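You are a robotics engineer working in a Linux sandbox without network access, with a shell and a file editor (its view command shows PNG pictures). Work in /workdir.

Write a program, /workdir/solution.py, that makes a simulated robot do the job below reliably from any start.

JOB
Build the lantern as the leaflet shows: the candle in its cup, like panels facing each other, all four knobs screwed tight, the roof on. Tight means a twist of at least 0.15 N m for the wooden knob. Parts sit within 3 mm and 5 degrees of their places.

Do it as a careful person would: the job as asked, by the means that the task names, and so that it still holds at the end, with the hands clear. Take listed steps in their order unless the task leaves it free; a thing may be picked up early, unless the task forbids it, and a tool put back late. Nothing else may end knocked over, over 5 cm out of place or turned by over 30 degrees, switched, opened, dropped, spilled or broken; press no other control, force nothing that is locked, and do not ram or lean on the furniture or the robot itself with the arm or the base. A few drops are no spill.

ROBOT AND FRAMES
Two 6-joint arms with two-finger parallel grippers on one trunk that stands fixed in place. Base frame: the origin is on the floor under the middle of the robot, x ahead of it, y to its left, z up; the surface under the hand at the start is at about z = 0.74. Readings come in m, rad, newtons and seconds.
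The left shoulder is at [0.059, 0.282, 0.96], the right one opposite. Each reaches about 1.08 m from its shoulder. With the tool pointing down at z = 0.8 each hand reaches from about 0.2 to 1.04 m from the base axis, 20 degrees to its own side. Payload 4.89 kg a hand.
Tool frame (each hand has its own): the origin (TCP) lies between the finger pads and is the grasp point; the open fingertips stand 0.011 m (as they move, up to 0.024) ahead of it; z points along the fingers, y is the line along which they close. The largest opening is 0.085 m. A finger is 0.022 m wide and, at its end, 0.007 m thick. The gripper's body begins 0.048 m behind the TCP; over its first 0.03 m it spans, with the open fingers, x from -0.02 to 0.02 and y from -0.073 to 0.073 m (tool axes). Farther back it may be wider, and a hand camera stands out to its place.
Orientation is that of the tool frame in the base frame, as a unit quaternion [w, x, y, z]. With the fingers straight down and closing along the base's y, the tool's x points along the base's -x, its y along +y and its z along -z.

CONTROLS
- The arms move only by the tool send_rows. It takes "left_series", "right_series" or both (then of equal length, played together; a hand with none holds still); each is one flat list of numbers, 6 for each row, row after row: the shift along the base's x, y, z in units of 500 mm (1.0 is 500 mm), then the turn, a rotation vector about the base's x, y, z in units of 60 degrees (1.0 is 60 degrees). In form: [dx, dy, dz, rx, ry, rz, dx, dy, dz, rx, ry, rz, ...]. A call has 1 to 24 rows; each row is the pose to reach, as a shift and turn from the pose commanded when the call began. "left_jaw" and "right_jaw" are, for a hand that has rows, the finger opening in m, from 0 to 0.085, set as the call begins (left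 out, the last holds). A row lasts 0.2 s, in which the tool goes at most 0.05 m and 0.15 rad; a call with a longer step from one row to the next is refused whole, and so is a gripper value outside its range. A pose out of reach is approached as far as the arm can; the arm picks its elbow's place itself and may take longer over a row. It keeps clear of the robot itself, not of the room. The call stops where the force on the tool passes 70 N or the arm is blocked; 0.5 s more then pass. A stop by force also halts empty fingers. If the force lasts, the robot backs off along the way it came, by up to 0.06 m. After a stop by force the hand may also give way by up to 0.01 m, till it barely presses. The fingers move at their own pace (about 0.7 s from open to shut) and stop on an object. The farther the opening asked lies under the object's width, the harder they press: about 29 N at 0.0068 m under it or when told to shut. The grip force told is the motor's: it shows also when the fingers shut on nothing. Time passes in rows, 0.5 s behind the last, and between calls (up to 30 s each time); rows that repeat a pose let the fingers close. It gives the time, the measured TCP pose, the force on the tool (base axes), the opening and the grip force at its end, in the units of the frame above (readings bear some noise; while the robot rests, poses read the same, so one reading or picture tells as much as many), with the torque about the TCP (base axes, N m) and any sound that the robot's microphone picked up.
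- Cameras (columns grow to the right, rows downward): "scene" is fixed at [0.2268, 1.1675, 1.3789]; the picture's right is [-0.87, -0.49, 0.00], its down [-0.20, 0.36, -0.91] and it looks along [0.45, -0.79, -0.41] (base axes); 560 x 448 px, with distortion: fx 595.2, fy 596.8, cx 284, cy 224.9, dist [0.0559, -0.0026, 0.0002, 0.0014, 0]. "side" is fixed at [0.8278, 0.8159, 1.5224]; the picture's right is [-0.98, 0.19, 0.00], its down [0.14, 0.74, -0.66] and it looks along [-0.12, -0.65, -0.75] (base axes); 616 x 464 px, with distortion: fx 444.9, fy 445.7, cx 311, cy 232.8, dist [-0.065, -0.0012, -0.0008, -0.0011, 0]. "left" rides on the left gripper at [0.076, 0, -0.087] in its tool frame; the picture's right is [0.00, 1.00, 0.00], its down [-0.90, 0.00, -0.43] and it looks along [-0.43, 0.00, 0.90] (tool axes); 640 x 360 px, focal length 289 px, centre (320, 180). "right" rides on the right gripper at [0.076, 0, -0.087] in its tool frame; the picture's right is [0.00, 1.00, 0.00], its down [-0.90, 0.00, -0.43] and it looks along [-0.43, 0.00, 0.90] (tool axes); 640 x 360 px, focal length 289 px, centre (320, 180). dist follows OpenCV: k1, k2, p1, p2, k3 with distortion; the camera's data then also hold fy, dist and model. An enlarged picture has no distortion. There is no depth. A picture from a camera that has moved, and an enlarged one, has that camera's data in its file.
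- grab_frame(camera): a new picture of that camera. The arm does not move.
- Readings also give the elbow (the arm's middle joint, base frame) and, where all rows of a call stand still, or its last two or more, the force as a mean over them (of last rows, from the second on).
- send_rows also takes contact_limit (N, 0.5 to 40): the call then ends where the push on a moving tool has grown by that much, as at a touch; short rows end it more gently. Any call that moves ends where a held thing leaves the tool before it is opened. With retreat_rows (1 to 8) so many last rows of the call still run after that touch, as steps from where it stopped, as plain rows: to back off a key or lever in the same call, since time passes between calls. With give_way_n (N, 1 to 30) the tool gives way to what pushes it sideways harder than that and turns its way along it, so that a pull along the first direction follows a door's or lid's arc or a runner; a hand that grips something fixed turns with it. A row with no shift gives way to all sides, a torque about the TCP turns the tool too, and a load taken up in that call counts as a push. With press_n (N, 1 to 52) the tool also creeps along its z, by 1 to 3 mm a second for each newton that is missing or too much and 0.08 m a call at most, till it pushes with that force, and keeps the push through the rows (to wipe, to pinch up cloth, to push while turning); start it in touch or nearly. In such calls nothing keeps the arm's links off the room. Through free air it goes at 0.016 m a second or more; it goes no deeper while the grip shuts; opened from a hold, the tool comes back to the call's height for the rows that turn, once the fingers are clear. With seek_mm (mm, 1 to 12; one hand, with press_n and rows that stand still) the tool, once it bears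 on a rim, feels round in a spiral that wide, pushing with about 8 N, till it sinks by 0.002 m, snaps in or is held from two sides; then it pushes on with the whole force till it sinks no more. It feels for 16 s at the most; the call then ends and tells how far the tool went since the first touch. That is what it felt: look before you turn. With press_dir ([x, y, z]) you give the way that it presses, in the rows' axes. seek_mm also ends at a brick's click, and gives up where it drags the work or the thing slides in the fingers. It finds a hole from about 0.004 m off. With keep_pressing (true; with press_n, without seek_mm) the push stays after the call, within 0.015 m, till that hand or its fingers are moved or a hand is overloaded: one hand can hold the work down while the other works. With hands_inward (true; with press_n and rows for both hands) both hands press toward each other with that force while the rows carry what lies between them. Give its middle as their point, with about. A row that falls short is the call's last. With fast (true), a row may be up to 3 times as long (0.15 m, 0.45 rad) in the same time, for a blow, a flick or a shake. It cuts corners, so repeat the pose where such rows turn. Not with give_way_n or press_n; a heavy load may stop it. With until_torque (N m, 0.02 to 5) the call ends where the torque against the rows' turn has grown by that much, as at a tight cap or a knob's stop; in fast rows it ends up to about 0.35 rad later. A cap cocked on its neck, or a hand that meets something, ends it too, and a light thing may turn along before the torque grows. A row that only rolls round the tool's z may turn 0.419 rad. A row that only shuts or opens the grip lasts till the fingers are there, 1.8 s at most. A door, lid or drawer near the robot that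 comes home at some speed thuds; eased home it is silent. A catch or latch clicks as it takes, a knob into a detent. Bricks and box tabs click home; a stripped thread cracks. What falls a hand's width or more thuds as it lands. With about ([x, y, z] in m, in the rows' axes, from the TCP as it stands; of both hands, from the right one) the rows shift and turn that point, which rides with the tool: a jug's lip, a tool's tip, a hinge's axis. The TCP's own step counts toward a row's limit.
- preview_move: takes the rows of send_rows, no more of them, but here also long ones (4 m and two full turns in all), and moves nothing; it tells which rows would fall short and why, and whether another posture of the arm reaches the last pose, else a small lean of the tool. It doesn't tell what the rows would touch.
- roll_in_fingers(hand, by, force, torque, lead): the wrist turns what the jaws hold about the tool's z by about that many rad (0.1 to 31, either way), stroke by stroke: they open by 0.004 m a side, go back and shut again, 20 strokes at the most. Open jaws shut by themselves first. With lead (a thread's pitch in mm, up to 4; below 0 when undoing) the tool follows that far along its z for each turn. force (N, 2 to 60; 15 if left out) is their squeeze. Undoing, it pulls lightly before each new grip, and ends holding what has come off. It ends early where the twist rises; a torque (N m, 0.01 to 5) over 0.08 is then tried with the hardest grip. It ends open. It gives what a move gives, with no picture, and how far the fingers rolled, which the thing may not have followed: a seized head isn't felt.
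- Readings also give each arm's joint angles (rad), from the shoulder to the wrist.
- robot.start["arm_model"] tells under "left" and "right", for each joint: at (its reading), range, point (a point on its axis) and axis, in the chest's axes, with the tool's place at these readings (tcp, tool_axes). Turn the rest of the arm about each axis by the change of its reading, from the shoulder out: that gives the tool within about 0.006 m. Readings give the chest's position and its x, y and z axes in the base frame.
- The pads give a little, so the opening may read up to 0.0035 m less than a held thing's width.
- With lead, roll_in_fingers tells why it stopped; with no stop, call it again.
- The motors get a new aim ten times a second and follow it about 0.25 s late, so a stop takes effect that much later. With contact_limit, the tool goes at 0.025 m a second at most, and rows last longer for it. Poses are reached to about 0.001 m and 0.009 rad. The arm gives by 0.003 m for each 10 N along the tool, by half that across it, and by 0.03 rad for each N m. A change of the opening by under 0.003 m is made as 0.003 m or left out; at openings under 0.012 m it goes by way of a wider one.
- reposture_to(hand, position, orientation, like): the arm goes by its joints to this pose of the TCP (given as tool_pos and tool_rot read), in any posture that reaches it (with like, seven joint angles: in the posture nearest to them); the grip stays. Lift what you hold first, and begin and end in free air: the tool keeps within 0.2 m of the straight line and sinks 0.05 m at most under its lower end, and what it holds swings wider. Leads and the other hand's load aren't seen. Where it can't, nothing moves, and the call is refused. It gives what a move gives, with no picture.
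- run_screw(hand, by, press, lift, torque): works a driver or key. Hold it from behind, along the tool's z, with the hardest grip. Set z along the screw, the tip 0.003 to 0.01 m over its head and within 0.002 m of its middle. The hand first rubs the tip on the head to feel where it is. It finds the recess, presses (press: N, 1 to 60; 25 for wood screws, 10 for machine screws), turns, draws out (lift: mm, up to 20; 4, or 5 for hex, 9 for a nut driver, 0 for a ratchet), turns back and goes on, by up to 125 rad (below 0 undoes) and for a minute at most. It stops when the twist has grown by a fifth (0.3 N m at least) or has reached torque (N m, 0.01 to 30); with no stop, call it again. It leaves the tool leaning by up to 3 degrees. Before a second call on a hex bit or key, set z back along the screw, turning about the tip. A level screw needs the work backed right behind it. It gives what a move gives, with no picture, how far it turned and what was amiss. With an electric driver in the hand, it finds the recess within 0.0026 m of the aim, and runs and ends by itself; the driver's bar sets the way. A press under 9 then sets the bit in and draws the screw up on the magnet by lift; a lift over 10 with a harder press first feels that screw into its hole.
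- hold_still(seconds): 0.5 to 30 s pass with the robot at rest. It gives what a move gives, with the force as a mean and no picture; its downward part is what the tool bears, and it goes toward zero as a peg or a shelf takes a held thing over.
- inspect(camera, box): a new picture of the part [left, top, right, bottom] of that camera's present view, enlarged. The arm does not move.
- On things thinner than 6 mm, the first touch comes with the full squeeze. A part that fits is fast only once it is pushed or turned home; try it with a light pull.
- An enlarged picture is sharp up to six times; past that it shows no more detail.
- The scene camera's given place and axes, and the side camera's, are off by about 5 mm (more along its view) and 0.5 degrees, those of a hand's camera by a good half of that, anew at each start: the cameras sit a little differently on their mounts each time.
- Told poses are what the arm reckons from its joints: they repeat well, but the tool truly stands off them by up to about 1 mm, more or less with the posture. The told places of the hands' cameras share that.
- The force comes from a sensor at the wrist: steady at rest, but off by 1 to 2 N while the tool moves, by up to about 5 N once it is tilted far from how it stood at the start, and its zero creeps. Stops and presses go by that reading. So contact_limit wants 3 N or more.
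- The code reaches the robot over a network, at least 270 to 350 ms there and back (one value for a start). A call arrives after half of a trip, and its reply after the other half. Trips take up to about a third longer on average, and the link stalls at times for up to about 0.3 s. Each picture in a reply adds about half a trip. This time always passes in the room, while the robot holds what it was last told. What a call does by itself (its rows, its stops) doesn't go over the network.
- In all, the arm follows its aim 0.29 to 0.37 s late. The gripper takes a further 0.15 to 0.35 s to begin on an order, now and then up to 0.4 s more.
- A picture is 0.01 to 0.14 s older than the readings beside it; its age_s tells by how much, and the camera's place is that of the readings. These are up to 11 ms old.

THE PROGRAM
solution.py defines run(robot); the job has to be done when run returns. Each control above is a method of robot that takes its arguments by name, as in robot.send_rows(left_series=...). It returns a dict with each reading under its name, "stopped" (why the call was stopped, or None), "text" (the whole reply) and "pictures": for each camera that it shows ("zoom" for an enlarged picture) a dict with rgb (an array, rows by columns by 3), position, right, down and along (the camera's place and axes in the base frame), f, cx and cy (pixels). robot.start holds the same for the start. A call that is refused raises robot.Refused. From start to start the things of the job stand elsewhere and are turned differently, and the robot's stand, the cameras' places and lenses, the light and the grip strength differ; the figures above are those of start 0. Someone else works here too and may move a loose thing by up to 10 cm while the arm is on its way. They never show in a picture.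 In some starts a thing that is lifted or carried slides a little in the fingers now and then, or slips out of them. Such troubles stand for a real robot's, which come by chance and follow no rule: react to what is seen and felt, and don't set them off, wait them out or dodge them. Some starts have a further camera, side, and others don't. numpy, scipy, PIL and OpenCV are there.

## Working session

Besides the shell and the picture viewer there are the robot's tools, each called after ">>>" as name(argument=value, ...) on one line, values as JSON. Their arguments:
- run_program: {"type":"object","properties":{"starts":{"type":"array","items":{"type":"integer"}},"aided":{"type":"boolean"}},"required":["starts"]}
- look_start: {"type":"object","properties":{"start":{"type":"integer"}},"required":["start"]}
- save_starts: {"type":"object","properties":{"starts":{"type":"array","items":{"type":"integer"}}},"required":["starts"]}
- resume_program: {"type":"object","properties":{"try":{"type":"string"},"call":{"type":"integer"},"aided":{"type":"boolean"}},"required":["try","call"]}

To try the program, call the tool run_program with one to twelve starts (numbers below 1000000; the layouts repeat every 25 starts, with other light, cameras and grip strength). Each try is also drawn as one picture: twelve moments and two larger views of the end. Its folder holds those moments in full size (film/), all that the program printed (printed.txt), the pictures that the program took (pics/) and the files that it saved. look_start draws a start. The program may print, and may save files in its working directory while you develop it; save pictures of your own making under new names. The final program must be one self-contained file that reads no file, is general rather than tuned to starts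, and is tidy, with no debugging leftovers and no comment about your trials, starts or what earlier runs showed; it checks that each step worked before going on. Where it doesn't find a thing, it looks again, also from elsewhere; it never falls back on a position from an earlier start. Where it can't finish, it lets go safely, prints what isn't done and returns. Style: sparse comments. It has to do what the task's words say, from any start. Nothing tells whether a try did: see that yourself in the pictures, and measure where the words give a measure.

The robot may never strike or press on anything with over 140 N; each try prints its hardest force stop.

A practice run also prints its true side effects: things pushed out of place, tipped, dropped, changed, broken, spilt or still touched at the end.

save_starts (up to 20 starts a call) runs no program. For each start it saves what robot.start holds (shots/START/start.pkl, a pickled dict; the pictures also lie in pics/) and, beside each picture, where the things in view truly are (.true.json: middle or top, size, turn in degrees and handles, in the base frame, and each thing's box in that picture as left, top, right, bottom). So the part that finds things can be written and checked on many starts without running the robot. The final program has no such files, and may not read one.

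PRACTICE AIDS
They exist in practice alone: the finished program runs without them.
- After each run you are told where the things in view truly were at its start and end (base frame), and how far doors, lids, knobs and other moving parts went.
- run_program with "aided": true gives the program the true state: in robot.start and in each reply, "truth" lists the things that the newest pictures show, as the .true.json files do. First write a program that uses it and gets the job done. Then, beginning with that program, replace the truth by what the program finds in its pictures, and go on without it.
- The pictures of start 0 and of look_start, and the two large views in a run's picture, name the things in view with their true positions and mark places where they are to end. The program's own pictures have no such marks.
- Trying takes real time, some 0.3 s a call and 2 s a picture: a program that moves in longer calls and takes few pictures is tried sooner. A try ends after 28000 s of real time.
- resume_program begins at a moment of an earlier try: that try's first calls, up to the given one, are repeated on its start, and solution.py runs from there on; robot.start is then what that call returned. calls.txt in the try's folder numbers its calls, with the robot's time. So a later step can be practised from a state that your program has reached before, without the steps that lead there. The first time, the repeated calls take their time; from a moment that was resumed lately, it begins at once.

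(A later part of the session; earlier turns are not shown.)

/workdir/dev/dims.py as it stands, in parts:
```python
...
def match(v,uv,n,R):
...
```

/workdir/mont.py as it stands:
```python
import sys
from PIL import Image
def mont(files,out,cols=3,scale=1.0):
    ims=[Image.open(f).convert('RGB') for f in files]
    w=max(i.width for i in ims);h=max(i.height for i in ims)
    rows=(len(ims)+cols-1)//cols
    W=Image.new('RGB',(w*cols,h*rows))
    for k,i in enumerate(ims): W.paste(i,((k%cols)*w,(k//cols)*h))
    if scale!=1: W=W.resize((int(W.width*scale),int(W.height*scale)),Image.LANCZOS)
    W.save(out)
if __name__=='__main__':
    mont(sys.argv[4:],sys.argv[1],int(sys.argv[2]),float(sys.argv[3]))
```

>>> run_program(starts=[1,7,12,24])

```text
start 1: the program ran to its end; ended at 269 s after 97 calls; force stops 0; side effects: none; picture: runs/011_start1/film.png
truly, at the start (base frame, m): lantern base middle [0.883, -0.095, 0.815], turned -161.0 degrees; candle cup middle [0.704, -0.111, 0.749], turned -156.0 degrees; flameless candle middle [0.823, -0.286, 0.778], turned 63.0 degrees; corner post middle [0.847, 0.253, 0.795], turned -117.0 degrees; corner post middle [0.747, 0.197, 0.795], turned -91.0 degrees; corner post middle [1.016, 0.235, 0.795], turned -70.0 degrees; corner post middle [0.85, 0.3, 0.795], turned -61.0 degrees; arched panel middle [0.812, 0.115, 0.799], turned -90.0 degrees; crossed panel middle [0.854, 0.115, 0.799], turned -90.0 degrees; arched panel middle [0.896, 0.115, 0.799], turned -90.0 degrees; crossed panel middle [0.938, 0.115, 0.799], turned -90.0 degrees; top frame middle [1.115, -0.509, 0.746], turned 7.0 degrees; lantern roof middle [0.846, -0.586, 0.771], turned -152.0 degrees; wooden knob middle [1.052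, -0.247, 0.753], turned -13.0 degrees; wooden knob middle [0.815, -0.46, 0.753], turned -136.0 degrees; wooden knob middle [0.962, -0.248, 0.753], turned 59.0 degrees
truly, at the end (base frame, m): lantern base middle [0.883, -0.095, 0.815], turned -161.0 degrees; candle cup middle [0.704, -0.111, 0.749], turned -156.0 degrees; flameless candle middle [0.823, -0.286, 0.778], turned 63.0 degrees; corner post middle [0.847, 0.253, 0.795], turned -117.0 degrees; corner post middle [0.747, 0.197, 0.795], turned -91.0 degrees; corner post middle [1.016, 0.235, 0.795], turned -70.0 degrees; corner post middle [0.85, 0.3, 0.795], turned -61.0 degrees; arched panel middle [0.812, 0.115, 0.799], turned -90.0 degrees; crossed panel middle [0.854, 0.115, 0.799], turned -90.0 degrees; arched panel middle [0.896, 0.115, 0.799], turned -90.0 degrees; crossed panel middle [0.938, 0.115, 0.799], turned -90.0 degrees; top frame middle [1.115, -0.509, 0.746], turned 7.0 degrees; lantern roof middle [0.846, -0.586, 0.771], turned -152.0 degrees; wooden knob middle [1.052, -0.247, 0.753], turned -13.0 degrees; wooden knob middle [0.815, -0.46, 0.753], turned -136.0 degrees; wooden knob middle [0.962, -0.248, 0.753], turned 59.0 degrees
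Not found yet: leaflet
Not found yet: leaflet
Not found yet: leaflet
Giving up: the leaflet cannot be found
Not built in: cup, candle, post, arched panel, crossed panel, top frame, knob, roof

start 7: the program ran to its end; ended at 1569 s after 460 calls; force stops 0; side effects: none; picture: runs/011_start7/film.png
truly, at the start (base frame, m): lantern base middle [0.873, -0.095, 0.815], turned -15.0 degrees; candle cup middle [0.72, -0.02, 0.749], turned -87.0 degrees; flameless candle middle [0.975, -0.241, 0.778], turned -65.0 degrees; corner post middle [0.74, 0.27, 0.795], turned -92.0 degrees; corner post middle [0.743, 0.223, 0.795], turned -100.0 degrees; corner post middle [0.909, 0.263, 0.795], turned -73.0 degrees; corner post middle [0.814, 0.328, 0.795], turned -114.0 degrees; arched panel middle [0.762, 0.115, 0.799], turned -90.0 degrees; crossed panel middle [0.804, 0.115, 0.799], turned -90.0 degrees; arched panel middle [0.846, 0.115, 0.799], turned -90.0 degrees; crossed panel middle [0.888, 0.115, 0.799], turned -90.0 degrees; top frame middle [0.844, -0.308, 0.746], turned -79.0 degrees; lantern roof middle [1.121, -0.459, 0.771], turned 147.0 degrees; wooden knob middle [0.672, -0.179, 0.753], turned 179.0 degrees; wooden knob middle [0.884, -0.443, 0.753], turned -56.0 degrees; wooden knob middle [0.649, -0.33, 0.753], turned 133.0 degrees
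truly, at the end (base frame, m): lantern base middle [0.697, -0.053, 0.815], turned -18.0 degrees; candle cup middle [0.697, -0.052, 0.771], turned -139.0 degrees; flameless candle middle [0.696, -0.053, 0.804], turned -69.0 degrees; corner post middle [0.662, 0.016, 0.817], turned -19.0 degrees; corner post middle [0.765, -0.018, 0.817], turned -109.0 degrees; corner post middle [0.731, -0.121, 0.817], turned -108.0 degrees; corner post middle [0.628, -0.087, 0.817], turned -108.0 degrees; arched panel middle [0.714, -0.001, 0.819], turned -18.0 degrees; crossed panel middle [0.645, -0.035, 0.819], turned -108.0 degrees; arched panel middle [0.679, -0.104, 0.819], turned -18.0 degrees; crossed panel middle [0.748, -0.069, 0.819], turned -108.0 degrees; top frame middle [0.698, -0.053, 0.878], turned -109.0 degrees; lantern roof middle [0.697, -0.053, 0.908], turned 161.0 degrees; wooden knob middle [0.765, -0.018, 0.897], turned -136.0 degrees; wooden knob middle [0.731, -0.121, 0.897], turned 41.0 degrees; wooden knob middle [0.663, 0.016, 0.897], turned -89.0 degrees
The lantern is built.

start 12: the program ran to its end; ended at 264 s after 97 calls; force stops 0; side effects: none; picture: runs/011_start12/film.png
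truly, at the start (base frame, m): lantern base middle [0.883, -0.054, 0.815], turned -74.0 degrees; candle cup middle [1.055, -0.376, 0.749], turned 50.0 degrees; flameless candle middle [0.834, -0.479, 0.778], turned 152.0 degrees; corner post middle [0.861, 0.284, 0.795], turned -75.0 degrees; corner post middle [0.766, 0.275, 0.795], turned -107.0 degrees; corner post middle [0.988, 0.311, 0.795], turned -84.0 degrees; corner post middle [0.86, 0.362, 0.795], turned -86.0 degrees; arched panel middle [0.812, 0.165, 0.799], turned -90.0 degrees; crossed panel middle [0.854, 0.165, 0.799], turned -90.0 degrees; arched panel middle [0.896, 0.165, 0.799], turned -90.0 degrees; crossed panel middle [0.938, 0.165, 0.799], turned -90.0 degrees; top frame middle [0.867, -0.253, 0.746], turned -85.0 degrees; lantern roof middle [0.963, -0.491, 0.771], turned -152.0 degrees; wooden knob middle [0.675, -0.266, 0.753], turned 28.0 degrees; wooden knob middle [0.7, -0.049, 0.753], turned 73.0 degrees; wooden knob middle [0.745, -0.257, 0.753], turned 169.0 degrees
truly, at the end (base frame, m): lantern base middle [0.883, -0.054, 0.815], turned -74.0 degrees; candle cup middle [1.055, -0.376, 0.749], turned 50.0 degrees; flameless candle middle [0.834, -0.479, 0.778], turned 152.0 degrees; corner post middle [0.861, 0.284, 0.795], turned -75.0 degrees; corner post middle [0.766, 0.275, 0.795], turned -107.0 degrees; corner post middle [0.988, 0.311, 0.795], turned -84.0 degrees; corner post middle [0.86, 0.362, 0.795], turned -86.0 degrees; arched panel middle [0.812, 0.165, 0.799], turned -90.0 degrees; crossed panel middle [0.854, 0.165, 0.799], turned -90.0 degrees; arched panel middle [0.896, 0.165, 0.799], turned -90.0 degrees; crossed panel middle [0.938, 0.165, 0.799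], turned -90.0 degrees; top frame middle [0.867, -0.253, 0.746], turned -85.0 degrees; lantern roof middle [0.963, -0.491, 0.771], turned -152.0 degrees; wooden knob middle [0.675, -0.266, 0.753], turned 28.0 degrees; wooden knob middle [0.7, -0.049, 0.753], turned 73.0 degrees; wooden knob middle [0.745, -0.257, 0.753], turned 169.0 degrees
Not found yet: leaflet
Not found yet: leaflet
Not found yet: leaflet
Giving up: the leaflet cannot be found
Not built in: cup, candle, post, arched panel, crossed panel, top frame, knob, roof

start 24: the program ran to its end; ended at 1571 s after 465 calls; force stops 0; side effects: none; picture: runs/011_start24/film.png
truly, at the start (base frame, m): lantern base middle [0.928, -0.083, 0.815], turned -103.0 degrees; candle cup middle [0.66, -0.351, 0.749], turned -83.0 degrees; flameless candle middle [0.759, -0.1, 0.778], turned 88.0 degrees; corner post middle [0.668, 0.168, 0.795], turned -76.0 degrees; corner post middle [0.782, 0.29, 0.795], turned -108.0 degrees; corner post middle [0.881, 0.263, 0.795], turned -116.0 degrees; corner post middle [0.916, 0.206, 0.795], turned -74.0 degrees; arched panel middle [0.762, 0.115, 0.799], turned -90.0 degrees; crossed panel middle [0.804, 0.115, 0.799], turned -90.0 degrees; arched panel middle [0.846, 0.115, 0.799], turned -90.0 degrees; crossed panel middle [0.888, 0.115, 0.799], turned -90.0 degrees; top frame middle [0.806, -0.338, 0.746], turned -102.0 degrees; lantern roof middle [0.754, -0.544, 0.771], turned 37.0 degrees; wooden knob middle [1.116, -0.501, 0.753], turned -174.0 degrees; wooden knob middle [0.947, -0.329, 0.753], turned 169.0 degrees; wooden knob middle [0.964, -0.255, 0.753], turned 168.0 degrees
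truly, at the end (base frame, m): lantern base middle [0.682, -0.081, 0.815], turned -132.0 degrees; candle cup middle [0.683, -0.081, 0.771], turned -79.0 degrees; flameless candle middle [0.683, -0.08, 0.804], turned 168.0 degrees; corner post middle [0.605, -0.085, 0.817], turned -132.0 degrees; corner post middle [0.677, -0.004, 0.817], turned -132.0 degrees; corner post middle [0.687, -0.157, 0.817], turned -131.0 degrees; corner post middle [0.758, -0.076, 0.817], turned -132.0 degrees; arched panel middle [0.646, -0.12, 0.819], turned -41.0 degrees; crossed panel middle [0.642, -0.044, 0.819], turned 48.0 degrees; arched panel middle [0.719, -0.04, 0.819], turned -42.0 degrees; crossed panel middle [0.723, -0.116, 0.819], turned -131.0 degrees; top frame middle [0.683, -0.081, 0.878], turned -42.0 degrees; lantern roof middle [0.683, -0.08, 0.908], turned 138.0 degrees; wooden knob middle [0.677, -0.005, 0.897], turned -73.0 degrees; wooden knob middle [0.758, -0.077, 0.897], turned -115.0 degrees; wooden knob middle [0.606, -0.086, 0.897], turned -113.0 degrees
The lantern is built.
```

```bash
cd /workdir && grep "found leaflet" runs/011_start1/log.txt runs/011_start12/log.txt | cut -c1-120 | head -8; python3 mont.py m1.png 4 0.5 $(ls runs/011_start1/pics/0[0-3]*_{left,right}.png | sort | sed -n '3,14p'); for s in 7 24; do grep "probe\|check\|SETB" runs/011_start$s/log.txt | cut -c1-110 | grep -v "probe .0. 0. 0.. below rim [3-7]"; done
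```

```text
runs/011_start1/log.txt:#36   found leaflet (1193.4 -244.5 741.7|1.6 t0.0) 0.23
runs/011_start1/log.txt:#36   found leaflet (1094.5 -484.4 740.0|146.5 t0.0) 0.11
runs/011_start1/log.txt:#36   found leaflet (1120.9 -484.4 740.0|146.5 t0.0) 0.09
runs/011_start1/log.txt:#36   found leaflet (913.8 256.4 739.8|-8.7 t0.0) 0.05
runs/011_start1/log.txt:#36   found leaflet (771.6 -134.9 740.7|-69.2 t0.0) 0.02
runs/011_start1/log.txt:#66   found leaflet (790.9 -155.9 739.0|118.1 t0.1) 0.03
runs/011_start1/log.txt:#66   found leaflet (747.6 -138.1 740.5|-70.8 t0.0) 0.02
runs/011_start1/log.txt:#96   found leaflet (897.4 -77.2 739.6|-164.6 t0.0) 0.06
#96   probe [0. 0. 0.] below rim 2.6
#101   check cup <-0.53 0.45 1.27|-0.04 -0.02 0.13> q 0.78 0.78 n 106
#122   check candle <-0.82 0.00 1.49|-0.07 0.05 -0.00> q 0.64 0.63 n 68
#142   check post <-0.11 -0.13 0.72|-0.10 -0.05 -0.42> q 0.70 0.56 n 323
#162   check post <-0.31 0.02 -0.05|-0.03 0.15 -0.07> q 0.67 0.55 n 326
#174   probe [0. 0. 0.] below rim -0.6
#177   probe [-1.  0.  0.] below rim 5.2
#184   check post <-0.44 -0.14 0.41|-0.14 -0.01 -0.22> q 0.69 0.56 n 321
#202   check post <-0.31 -0.00 0.32|-0.06 -0.06 -0.08> q 0.68 0.57 n 322
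#229   check arched panel <-1.74 1.15 0.26|0.00 0.00 -0.03> q 0.70 0.64 n 46
#247   check arched panel <0.10 -0.61 -0.76|0.02 0.07 0.12> q 0.78 0.61 n 45
#266   check crossed panel <0.10 0.75 0.04|0.03 -0.00 0.23> q 0.85 0.75 n 44
#284   check crossed panel <-0.01 -0.19 -0.06|0.05 -0.01 -0.12> q 0.89 0.80 n 44
#303   check top frame <-0.03 -0.15 0.23|-0.19 -0.08 -0.15> q 0.67 0.39 n 275
#323   check knob <0.12 -0.14 -0.20|-0.07 -0.22 -3.35> q 0.76 0.76 n 148
#354   check knob <-0.22 -0.26 0.11|-0.09 -0.13 -5.54> q 0.75 0.74 n 148
#375   check knob <-0.30 0.07 0.37|-0.08 -0.05 -5.92> q 0.75 0.76 n 149
#395   check knob <-0.10 -0.12 0.34|-0.02 -0.30 -8.13> q 0.77 0.77 n 150
#409   probe [0. 0. 0.] below rim 1.1
#412   probe [-1.  0.  0.] below rim 1.1
#415   probe [ 0. -1.  0.] below rim 0.9
#418   probe [0. 1. 0.] below rim 1.1
#421   probe [1. 0. 0.] below rim 1.2
#424   probe [-1. -1.  0.] below rim 0.9
#427   probe [-1.  1.  0.] below rim 1.0
#430   probe [ 1. -1.  0.] below rim 0.8
#433   probe [1. 1. 0.] below rim 1.0
#436   probe [-2.  0.  0.] below rim 1.1
#439   probe [ 0. -2.  0.] below rim 0.3
#442   probe [0. 2. 0.] below rim 1.2
#445   probe [2. 0. 0.] below rim 0.4
#459   check roof <0.90 -0.33 0.36|0.22 -0.43 -0.36> q 0.51 0.25 n 115
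#96   check cup <0.81 -0.12 0.80|0.09 -0.19 0.03> q 0.90 0.89 n 106
#117   check candle <0.04 0.18 1.89|0.05 0.16 -0.01> q 0.60 0.60 n 68
#136   check post <-0.14 0.13 0.44|-0.07 -0.08 -0.06> q 0.71 0.59 n 322
#155   check post <0.34 -0.09 -0.25|-0.08 -0.12 0.20> q 0.71 0.56 n 324
#175   check post <-0.15 0.31 0.73|-0.04 -0.14 -0.09> q 0.66 0.57 n 324
#193   check post <-0.31 0.52 0.20|0.10 -0.02 -0.16> q 0.69 0.59 n 323
#205   probe [0. 0. 0.] below rim 0.4
#208   probe [-1.  0.  0.] below rim 0.4
#211   probe [ 0. -1.  0.] below rim 2.8
#226   check arched panel <0.08 0.01 -1.73|0.05 0.07 0.18> q 0.67 0.53 n 43
#238   probe [0. 0. 0.] below rim 1.4
#241   probe [-1.  0.  0.] below rim 1.3
#244   probe [ 0. -1.  0.] below rim 1.3
#247   probe [0. 1. 0.] below rim 1.5
#250   probe [1. 0. 0.] below rim 1.7
#253   probe [-1. -1.  0.] below rim 1.4
#256   probe [-1.  1.  0.] below rim 1.2
#259   probe [ 1. -1.  0.] below rim 5.2
#268   probe [0. 0. 0.] below rim 1.0
#271   probe [-1.  0.  0.] below rim 6.3
#277   check arched panel <1.56 -0.89 -0.72|0.04 0.05 -0.09> q 0.74 0.61 n 48
#289   probe [0. 0. 0.] below rim 1.5
#292   probe [-1.  0.  0.] below rim 5.7
#298   check crossed panel <1.19 1.11 -1.45|-0.08 0.08 -0.31> q 0.87 0.70 n 46
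#317   check crossed panel <0.68 0.60 -1.84|-0.08 0.08 0.33> q 0.83 0.70 n 45
#337   check top frame <0.34 0.06 -0.09|0.21 -0.17 -0.13> q 0.64 0.38 n 275
#358   check knob <-0.32 -0.35 0.04|0.04 -0.16 -6.37> q 0.79 0.79 n 150
#379   check knob <-0.39 -0.03 -0.03|0.05 -0.03 -6.15> q 0.80 0.80 n 150
#411   check knob <-0.28 -0.53 0.17|0.04 -0.08 -3.96> q 0.79 0.79 n 148
#446   check knob <-0.10 -0.34 -0.21|-0.14 -0.07 -9.17> q 0.77 0.77 n 159
#464   check roof <1.42 0.97 0.63|0.38 -0.25 -0.01> q 0.61 0.48 n 157
```

View /workdir/m1.png

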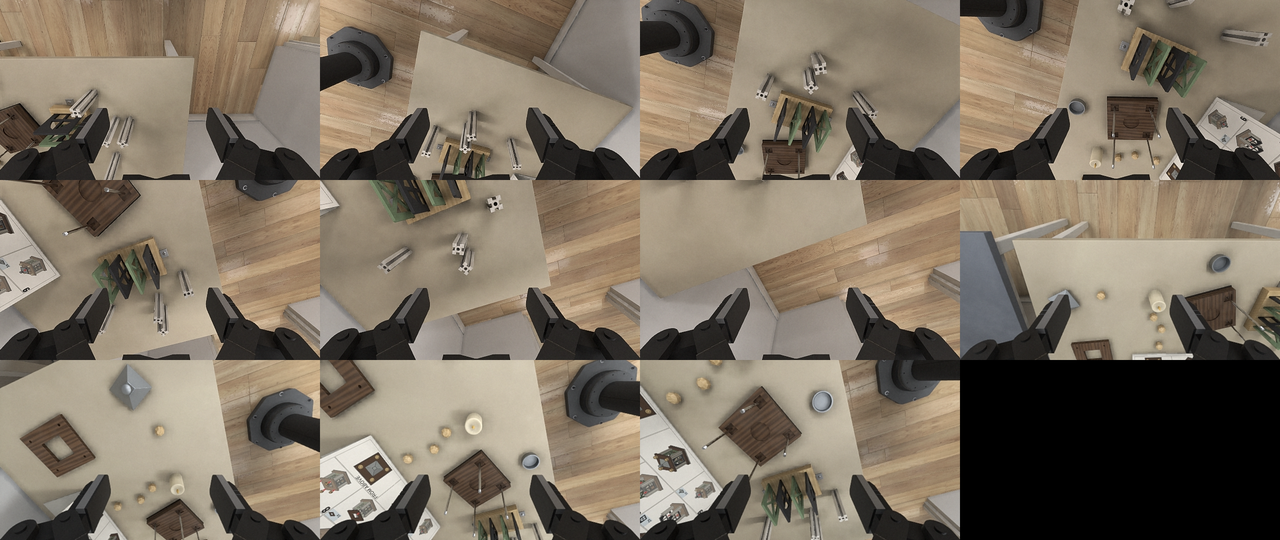

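```bash
cd /workdir && cat > lg.py <<'EOF'
"""lg.py run start [from [to]] [-a]: the dev log without the plain moves (-a: with)"""
import sys,glob,re
a=[x for x in sys.argv[1:] if x!='-a']; d=sorted(glob.glob(f'/workdir/runs/{int(a[0]):03d}_start{a[1]}'))
lo=int(a[2]) if len(a)>2 else 0; hi=int(a[3]) if len(a)>3 else 1e9; n=0
for l in open(d[0]+'/log.txt'):
    m=re.match(r'#(\d+)',l); n=int(m.group(1)) if m else n
    if lo<=n<=hi and 'TEXT ["stopped in row' not in l and ('-a' in sys.argv or (' rows ' not in l and 'found' not in l and ' slot ' not in l and 'TEXT' not in l)):
        print(re.sub(r" rows.*","",l.rstrip()).replace('the force on the tool changed by as much as was asked','touch').replace('np.float64','')[:170])
EOF
python3 lg.py 11 24 193 213 -a | grep -v "^#19[3-9] L"; python3 lg.py 11 24 226 240; python3 lg.py 11 24 259 277 -a;  python3 lg.py 11 7 395 412; python3 lg.py 11 7 446 460; python3 mont.py m1.png 2 0.8 runs/011_start24/d0235_{grip,near}.jpg runs/011_start7/d040[3-9]_{grip,near}.jpg
```

```text
#193   lantern (682.4 -82.0 740.9|48.2 t0.1) <0.22 -0.20 0.53|-0.10 -0.06 0.13> q 0.74 n 1074
#193   check post <-0.31 0.52 0.20|0.10 -0.02 -0.16> q 0.69 0.59 n 323
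#193 ===== arched panel cpu 47
#193 plan arched panel left (762.6 113.7 855.0|89.8 t0.0) -> (646.2 -122.2 875.4|138.2 t0.1) 0.04
#195   measure arched panel (762.7 114.4 746.5|89.9 t0.0) <0.09 0.76 -0.07|-0.00 -0.01 0.09> q 0.87 c 0.46 n 73
#197   width 0.006
#200 L (646.7 -122.3 1007.8|138.2 t0.1) w6.0 F[0.1, 0.9, -0.7] T[-0.11, 0.02, 0.01]
#202   grip arched panel <-0.44 -0.04 -0.57|0.02 -0.28 0.08> q 0.80 0.80 n 75
#202   lantern (681.7 -81.7 741.6|48.4 t0.1) <-0.64 0.23 0.69|0.08 0.11 0.18> q 0.66 n 1383
#202   near <-0.18 0.29 0.02|-0.01 -0.01 0.16> q 0.82 n 93
#203 L (646.7 -122.4 1007.8|138.7 t0.4) w6.0 F[0.2, 0.5, -0.2] T[-0.05, 0.03, 0.01]
#204 L (646.4 -122.3 984.9|138.7 t0.4) w6.0 F[0.1, 0.9, 0.0] T[-0.12, 0.01, 0.01]
#204   over <0.26 0.21 108.96|0.20 0.10 0.03>
#205 L (646.2 -122.3 981.5|138.7 t0.2) w6.0 F[-0.6, 0.9, 0.8] T[-0.12, -0.08, 0.01] STOP[stopped in row 9 (left hand): touch; the commanded pose now lies on the row's lin
#205   probe [0. 0. 0.] below rim 0.4
#206 L (646.4 -122.4 983.4|138.7 t0.2) w6.0 F[-0.1, 0.3, -0.6] T[-0.04, -0.02, 0.01]
#207 L (646.4 -122.2 985.6|138.7 t0.2) w6.0 F[-0.1, 0.3, -0.7] T[-0.03, -0.01, 0.0]
#207   over <0.87 0.08 109.66|0.08 -0.22 0.03>
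#208 L (646.1 -122.4 981.5|138.7 t0.2) w6.0 F[-0.2, 0.7, 0.1] T[-0.05, -0.06, 0.01] STOP[stopped in row 10 (left hand): touch; the commanded pose now lies on the row's li
#208   probe [-1.  0.  0.] below rim 0.4
#209 L (646.0 -122.7 983.5|138.7 t0.3) w6.0 F[0.2, 0.8, -1.0] T[-0.11, 0.03, -0.01]
#210 L (646.0 -122.6 984.5|138.7 t0.3) w6.0 F[0.1, 0.8, -0.6] T[-0.11, 0.02, 0.0]
#210   over <-0.25 -0.97 108.56|-0.27 0.15 0.03>
#211 L (644.5 -121.6 979.1|138.7 t0.4) w6.0 F[-1.1, 1.6, -0.2] T[-0.07, 0.01, 0.0] STOP[stopped in row 9 (left hand): touch; the commanded pose now lies on the row's line
#211   probe [ 0. -1.  0.] below rim 2.8
#212 L (644.6 -122.3 979.0|138.7 t0.6) w6.0 F[-1.9, 2.6, 0.9] T[0.03, 0.15, 0.0] STOP[stopped in row 3 (left hand): touch; the commanded pose now lies on the row's line, 
#212   lowered <-2.10 -0.04 103.06|0.07 0.39 0.03>
#213 L (644.7 -122.8 1007.4|138.7 t0.4) w6.0 F[-0.2, 0.6, -1.0] T[-0.08, -0.02, -0.01]
#226   lantern (682.1 -82.0 741.7|48.4 t0.1) <0.42 -0.10 0.04|0.01 -0.14 -0.04> q 0.65 n 1511
#226   check arched panel <0.08 0.01 -1.73|0.05 0.07 0.18> q 0.67 0.53 n 43
#226 ===== arched panel cpu 48
#226 plan arched panel left (847.1 114.6 854.2|89.9 t0.0) -> (717.9 -41.7 876.3|138.4 t0.1) 0.05
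#228   measure arched panel (846.4 113.9 745.7|89.8 t0.0) <-0.61 -0.71 -0.01|0.00 -0.00 -0.10> q 0.88 c 0.50 n 77
#230   width 0.006
#235   grip arched panel <0.46 0.00 -0.99|-0.02 -0.10 0.05> q 0.76 0.75 n 75
#235   lantern (681.9 -80.9 742.1|48.3 t0.1) <-0.21 1.05 0.38|0.07 0.11 -0.06> q 0.68 n 1314
#235   near <0.04 -0.11 0.07|0.02 -0.01 -0.05> q 0.86 n 91
#237   over <0.40 0.43 108.63|0.03 0.15 0.11>
#238   probe [0. 0. 0.] below rim 1.4
#240   over <0.95 -0.59 108.54|0.28 0.18 0.11>
#259 L (717.6 -41.0 977.0|138.3 t0.3) w6.0 F[1.1, -0.1, -0.4] T[-0.21, -0.09, 0.02]
#259   probe [ 1. -1.  0.] below rim 5.2
#260 L (717.5 -41.2 967.2|138.3 t0.3) w6.0 F[0.0, 1.2, -0.7] T[-0.17, -0.01, -0.01] STOP[stopped in row 4 (left hand): touch; the commanded pose now lies on the row's lin
#260   lowered <-1.00 0.05 91.03|-0.01 0.05 0.00>
#261 L (717.1 -40.7 1008.8|138.2 t0.6) w6.0 F[-0.1, 0.9, -1.2] T[-0.13, -0.01, -0.01]
#262 L (718.3 -40.7 1007.7|138.8 t0.0) w6.0 F[0.1, 0.9, -0.8] T[-0.13, 0.02, -0.01]
#263 L (718.3 -40.7 1007.6|138.7 t0.0) w6.0 F[-0.6, 0.8, -0.7] T[-0.11, -0.08, 0.0]
#265   grip arched panel <-0.72 -0.08 -0.30|0.05 -0.48 0.04> q 0.77 0.73 n 71
#265   lantern (682.0 -81.2 741.9|48.3 t0.1) <0.11 -0.28 -0.20|-0.01 -0.01 -0.00> q 0.67 n 1306
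#265   near <-0.02 -0.09 0.01|-0.00 0.01 -0.05> q 0.84 n 90
#266 L (718.3 -40.8 1007.5|138.2 t0.5) w6.0 F[-0.2, 1.0, -0.9] T[-0.14, -0.03, 0.0]
#267 L (718.9 -41.8 984.7|138.2 t0.5) w6.0 F[-0.4, 0.9, -0.4] T[-0.12, -0.06, 0.02]
#267   over <0.52 -0.48 109.09|-0.15 -0.11 -0.19>
#268 L (719.0 -41.6 980.6|138.2 t0.5) w6.0 F[0.1, 0.6, 0.4] T[-0.11, -0.03, 0.01] STOP[stopped in row 10 (left hand): touch; the commanded pose now lies on the row's line
#268   probe [0. 0. 0.] below rim 1.0
#269 L (718.0 -40.6 983.4|138.2 t0.5) w6.0 F[-0.1, 1.0, -0.9] T[-0.14, -0.02, 0.0]
#270 L (719.3 -42.2 984.3|138.2 t0.5) w6.0 F[-0.1, 1.1, -0.9] T[-0.14, -0.01, 0.0]
#270   over <0.92 -0.88 108.69|-0.15 -0.11 -0.19>
#271 L (719.8 -42.7 975.3|138.2 t0.5) w6.0 F[-0.2, 0.4, -0.7] T[-0.06, -0.02, 0.01]
#271   probe [-1.  0.  0.] below rim 6.3
#272 L (719.3 -42.3 878.8|138.2 t0.5) w6.0 F[0.1, 0.9, -0.5] T[-0.13, 0.01, 0.02]
#273 L (719.3 -42.3 874.7|138.2 t0.4) w6.0 F[-1.4, 1.6, 5.4] T[-0.12, -0.04, 0.02]
#273   lowered <1.12 -1.06 -0.91|-0.19 -0.22 -0.19>
#274 L (719.4 -42.4 874.8|138.2 t0.4) w14.8 F[-0.1, 0.7, -0.3] T[-0.1, -0.01, 0.02]
#275 L (719.5 -42.5 921.3|138.3 t0.4) w14.8 F[-0.6, 0.9, -0.7] T[-0.13, -0.08, 0.0]
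#277   lantern (681.8 -81.6 742.1|48.3 t0.1) <-0.22 -0.44 0.17|-0.08 0.02 -0.00> q 0.63 n 1423
#277   check arched panel <1.56 -0.89 -0.72|0.04 0.05 -0.09> q 0.74 0.61 n 48
#277 ===== crossed panel cpu 50
#277 plan crossed panel left (804.6 114.4 855.6|90.0 t0.0) -> (641.5 -45.7 876.6|-131.7 t0.1) 0.07
#395   lantern (695.9 -53.8 741.6|71.6 t0.1) <0.24 -0.48 -0.21|0.01 -0.04 -0.01> q 0.60 n 1213
#395   check knob <-0.10 -0.12 0.34|-0.02 -0.30 -8.13> q 0.77 0.77 n 150
#395 ===== roof cpu 64
#395 plan roof right (1113.2 -460.2 803.5|177.9 t45.0) -> (687.2 -55.6 940.9|-168.4 t44.9) 2.97
#397   measure roof (1120.3 -460.5 740.1|57.7 t0.0) <-2.23 0.05 -0.04|0.01 -0.03 -0.19> q 0.52 c 0.31 n 156
#399   width 0.0216
#405   grip roof <2.45 0.46 3.46|-1.12 0.63 -0.23> q 0.44 0.44 n 172
#405   lantern (696.1 -53.5 740.9|71.7 t0.1) <0.19 0.31 -0.73|0.07 -0.14 0.04> q 0.67 n 475
#405   near <0.22 -0.06 -0.22|-0.01 -0.02 -0.10> q 0.71 n 97
#408   over <-0.07 -0.14 12.13|-0.20 0.23 0.04>
#409   probe [0. 0. 0.] below rim 1.1
#411   over <0.22 0.03 11.15|0.02 0.14 0.13>
#412   probe [-1.  0.  0.] below rim 1.1
#450   grip roof <5.76 -0.26 4.82|0.24 1.83 -0.49> q 0.45 0.45 n 174
#450   lantern (696.0 -53.9 740.8|71.7 t0.1) <-0.08 -0.37 -0.10|-0.01 -0.01 -0.00> q 0.70 n 449
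#450   near <0.17 0.00 -0.07|-0.01 -0.01 -0.09> q 0.74 n 85
#453   over <-0.28 -0.15 11.27|-0.11 -0.36 0.01>
#454   probe [0. 0. 0.] below rim 5.7
#455   lowered <1.11 0.48 -0.02|0.08 -0.81 -0.06>
#459   lantern (695.7 -53.8 740.7|71.7 t0.1) <-0.29 0.02 -0.06|-0.01 0.05 0.01> q 0.62 n 569
#459   check roof <0.90 -0.33 0.36|0.22 -0.43 -0.36> q 0.51 0.25 n 115
```

View /workdir/m1.png

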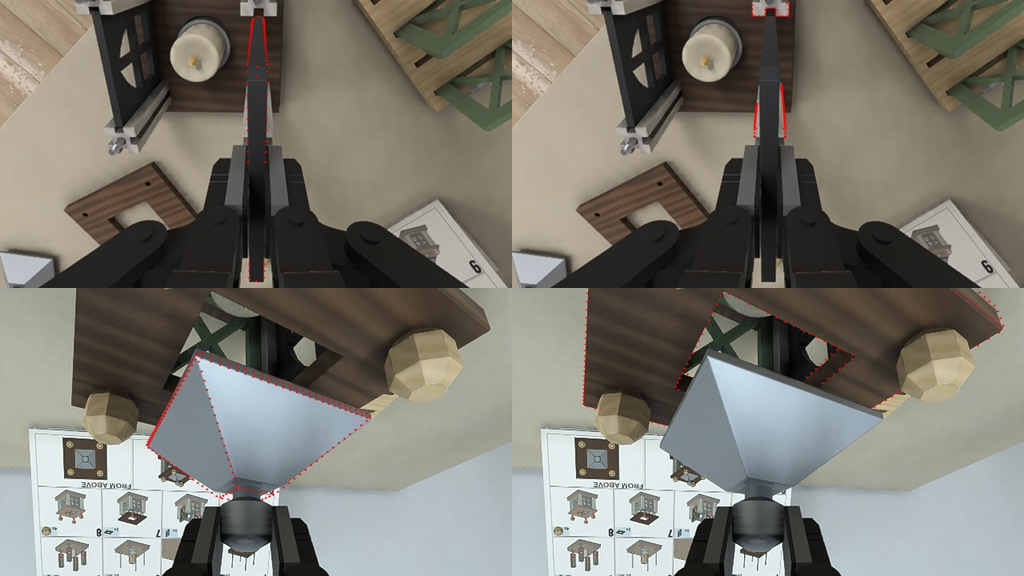

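```bash
cd /workdir && wc -l src/*.py dev/*.py build.py lg.py && cat build.py
```

```text
   236 src/a_geometry.py
   153 src/b_parts.py
   282 src/c_vision.py
    93 src/d_search.py
   168 src/e_arm.py
   277 src/f_plan.py
   453 src/g_job.py
    20 dev/cal.py
    20 dev/cal2.py
    19 dev/common.py
    59 dev/debug.py
   105 dev/dims.py
    39 dev/dims2.py
    17 dev/dims3.py
    34 dev/dims4.py
    26 dev/dims5.py
     4 dev/ed.py
    37 dev/ex_lib.py
    20 dev/find.py
    41 dev/kin.py
    16 dev/leaf.py
    47 dev/mock.py
    25 dev/ortho.py
     7 dev/pads.py
    51 dev/shapes0.py
    14 dev/steps.py
    14 build.py
     8 lg.py
  2285 total
"""build.py [final | state.pkl]"""
import glob,sys,pickle,re,numpy as np
src=''.join(open(f).read() for f in sorted(glob.glob('/workdir/src/*.py')))
arg=sys.argv[1] if len(sys.argv)>1 else ''
if arg=='final':
    src=''.join(l for l in src.splitlines(True) if not l.rstrip().endswith('# dbg'))
else:
    def plain(o):
        if isinstance(o,np.ndarray): return o.tolist()
        if isinstance(o,(list,tuple)): return [plain(x) for x in o]
        if isinstance(o,dict): return {k:plain(v) for k,v in o.items()}
        return o
    src+=open('/workdir/dev/debug.py').read()+'RESUME = %r\n'%(plain(pickle.load(open(arg,'rb'))) if arg else None)
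open('/workdir/solution.py','w').write(src)
```

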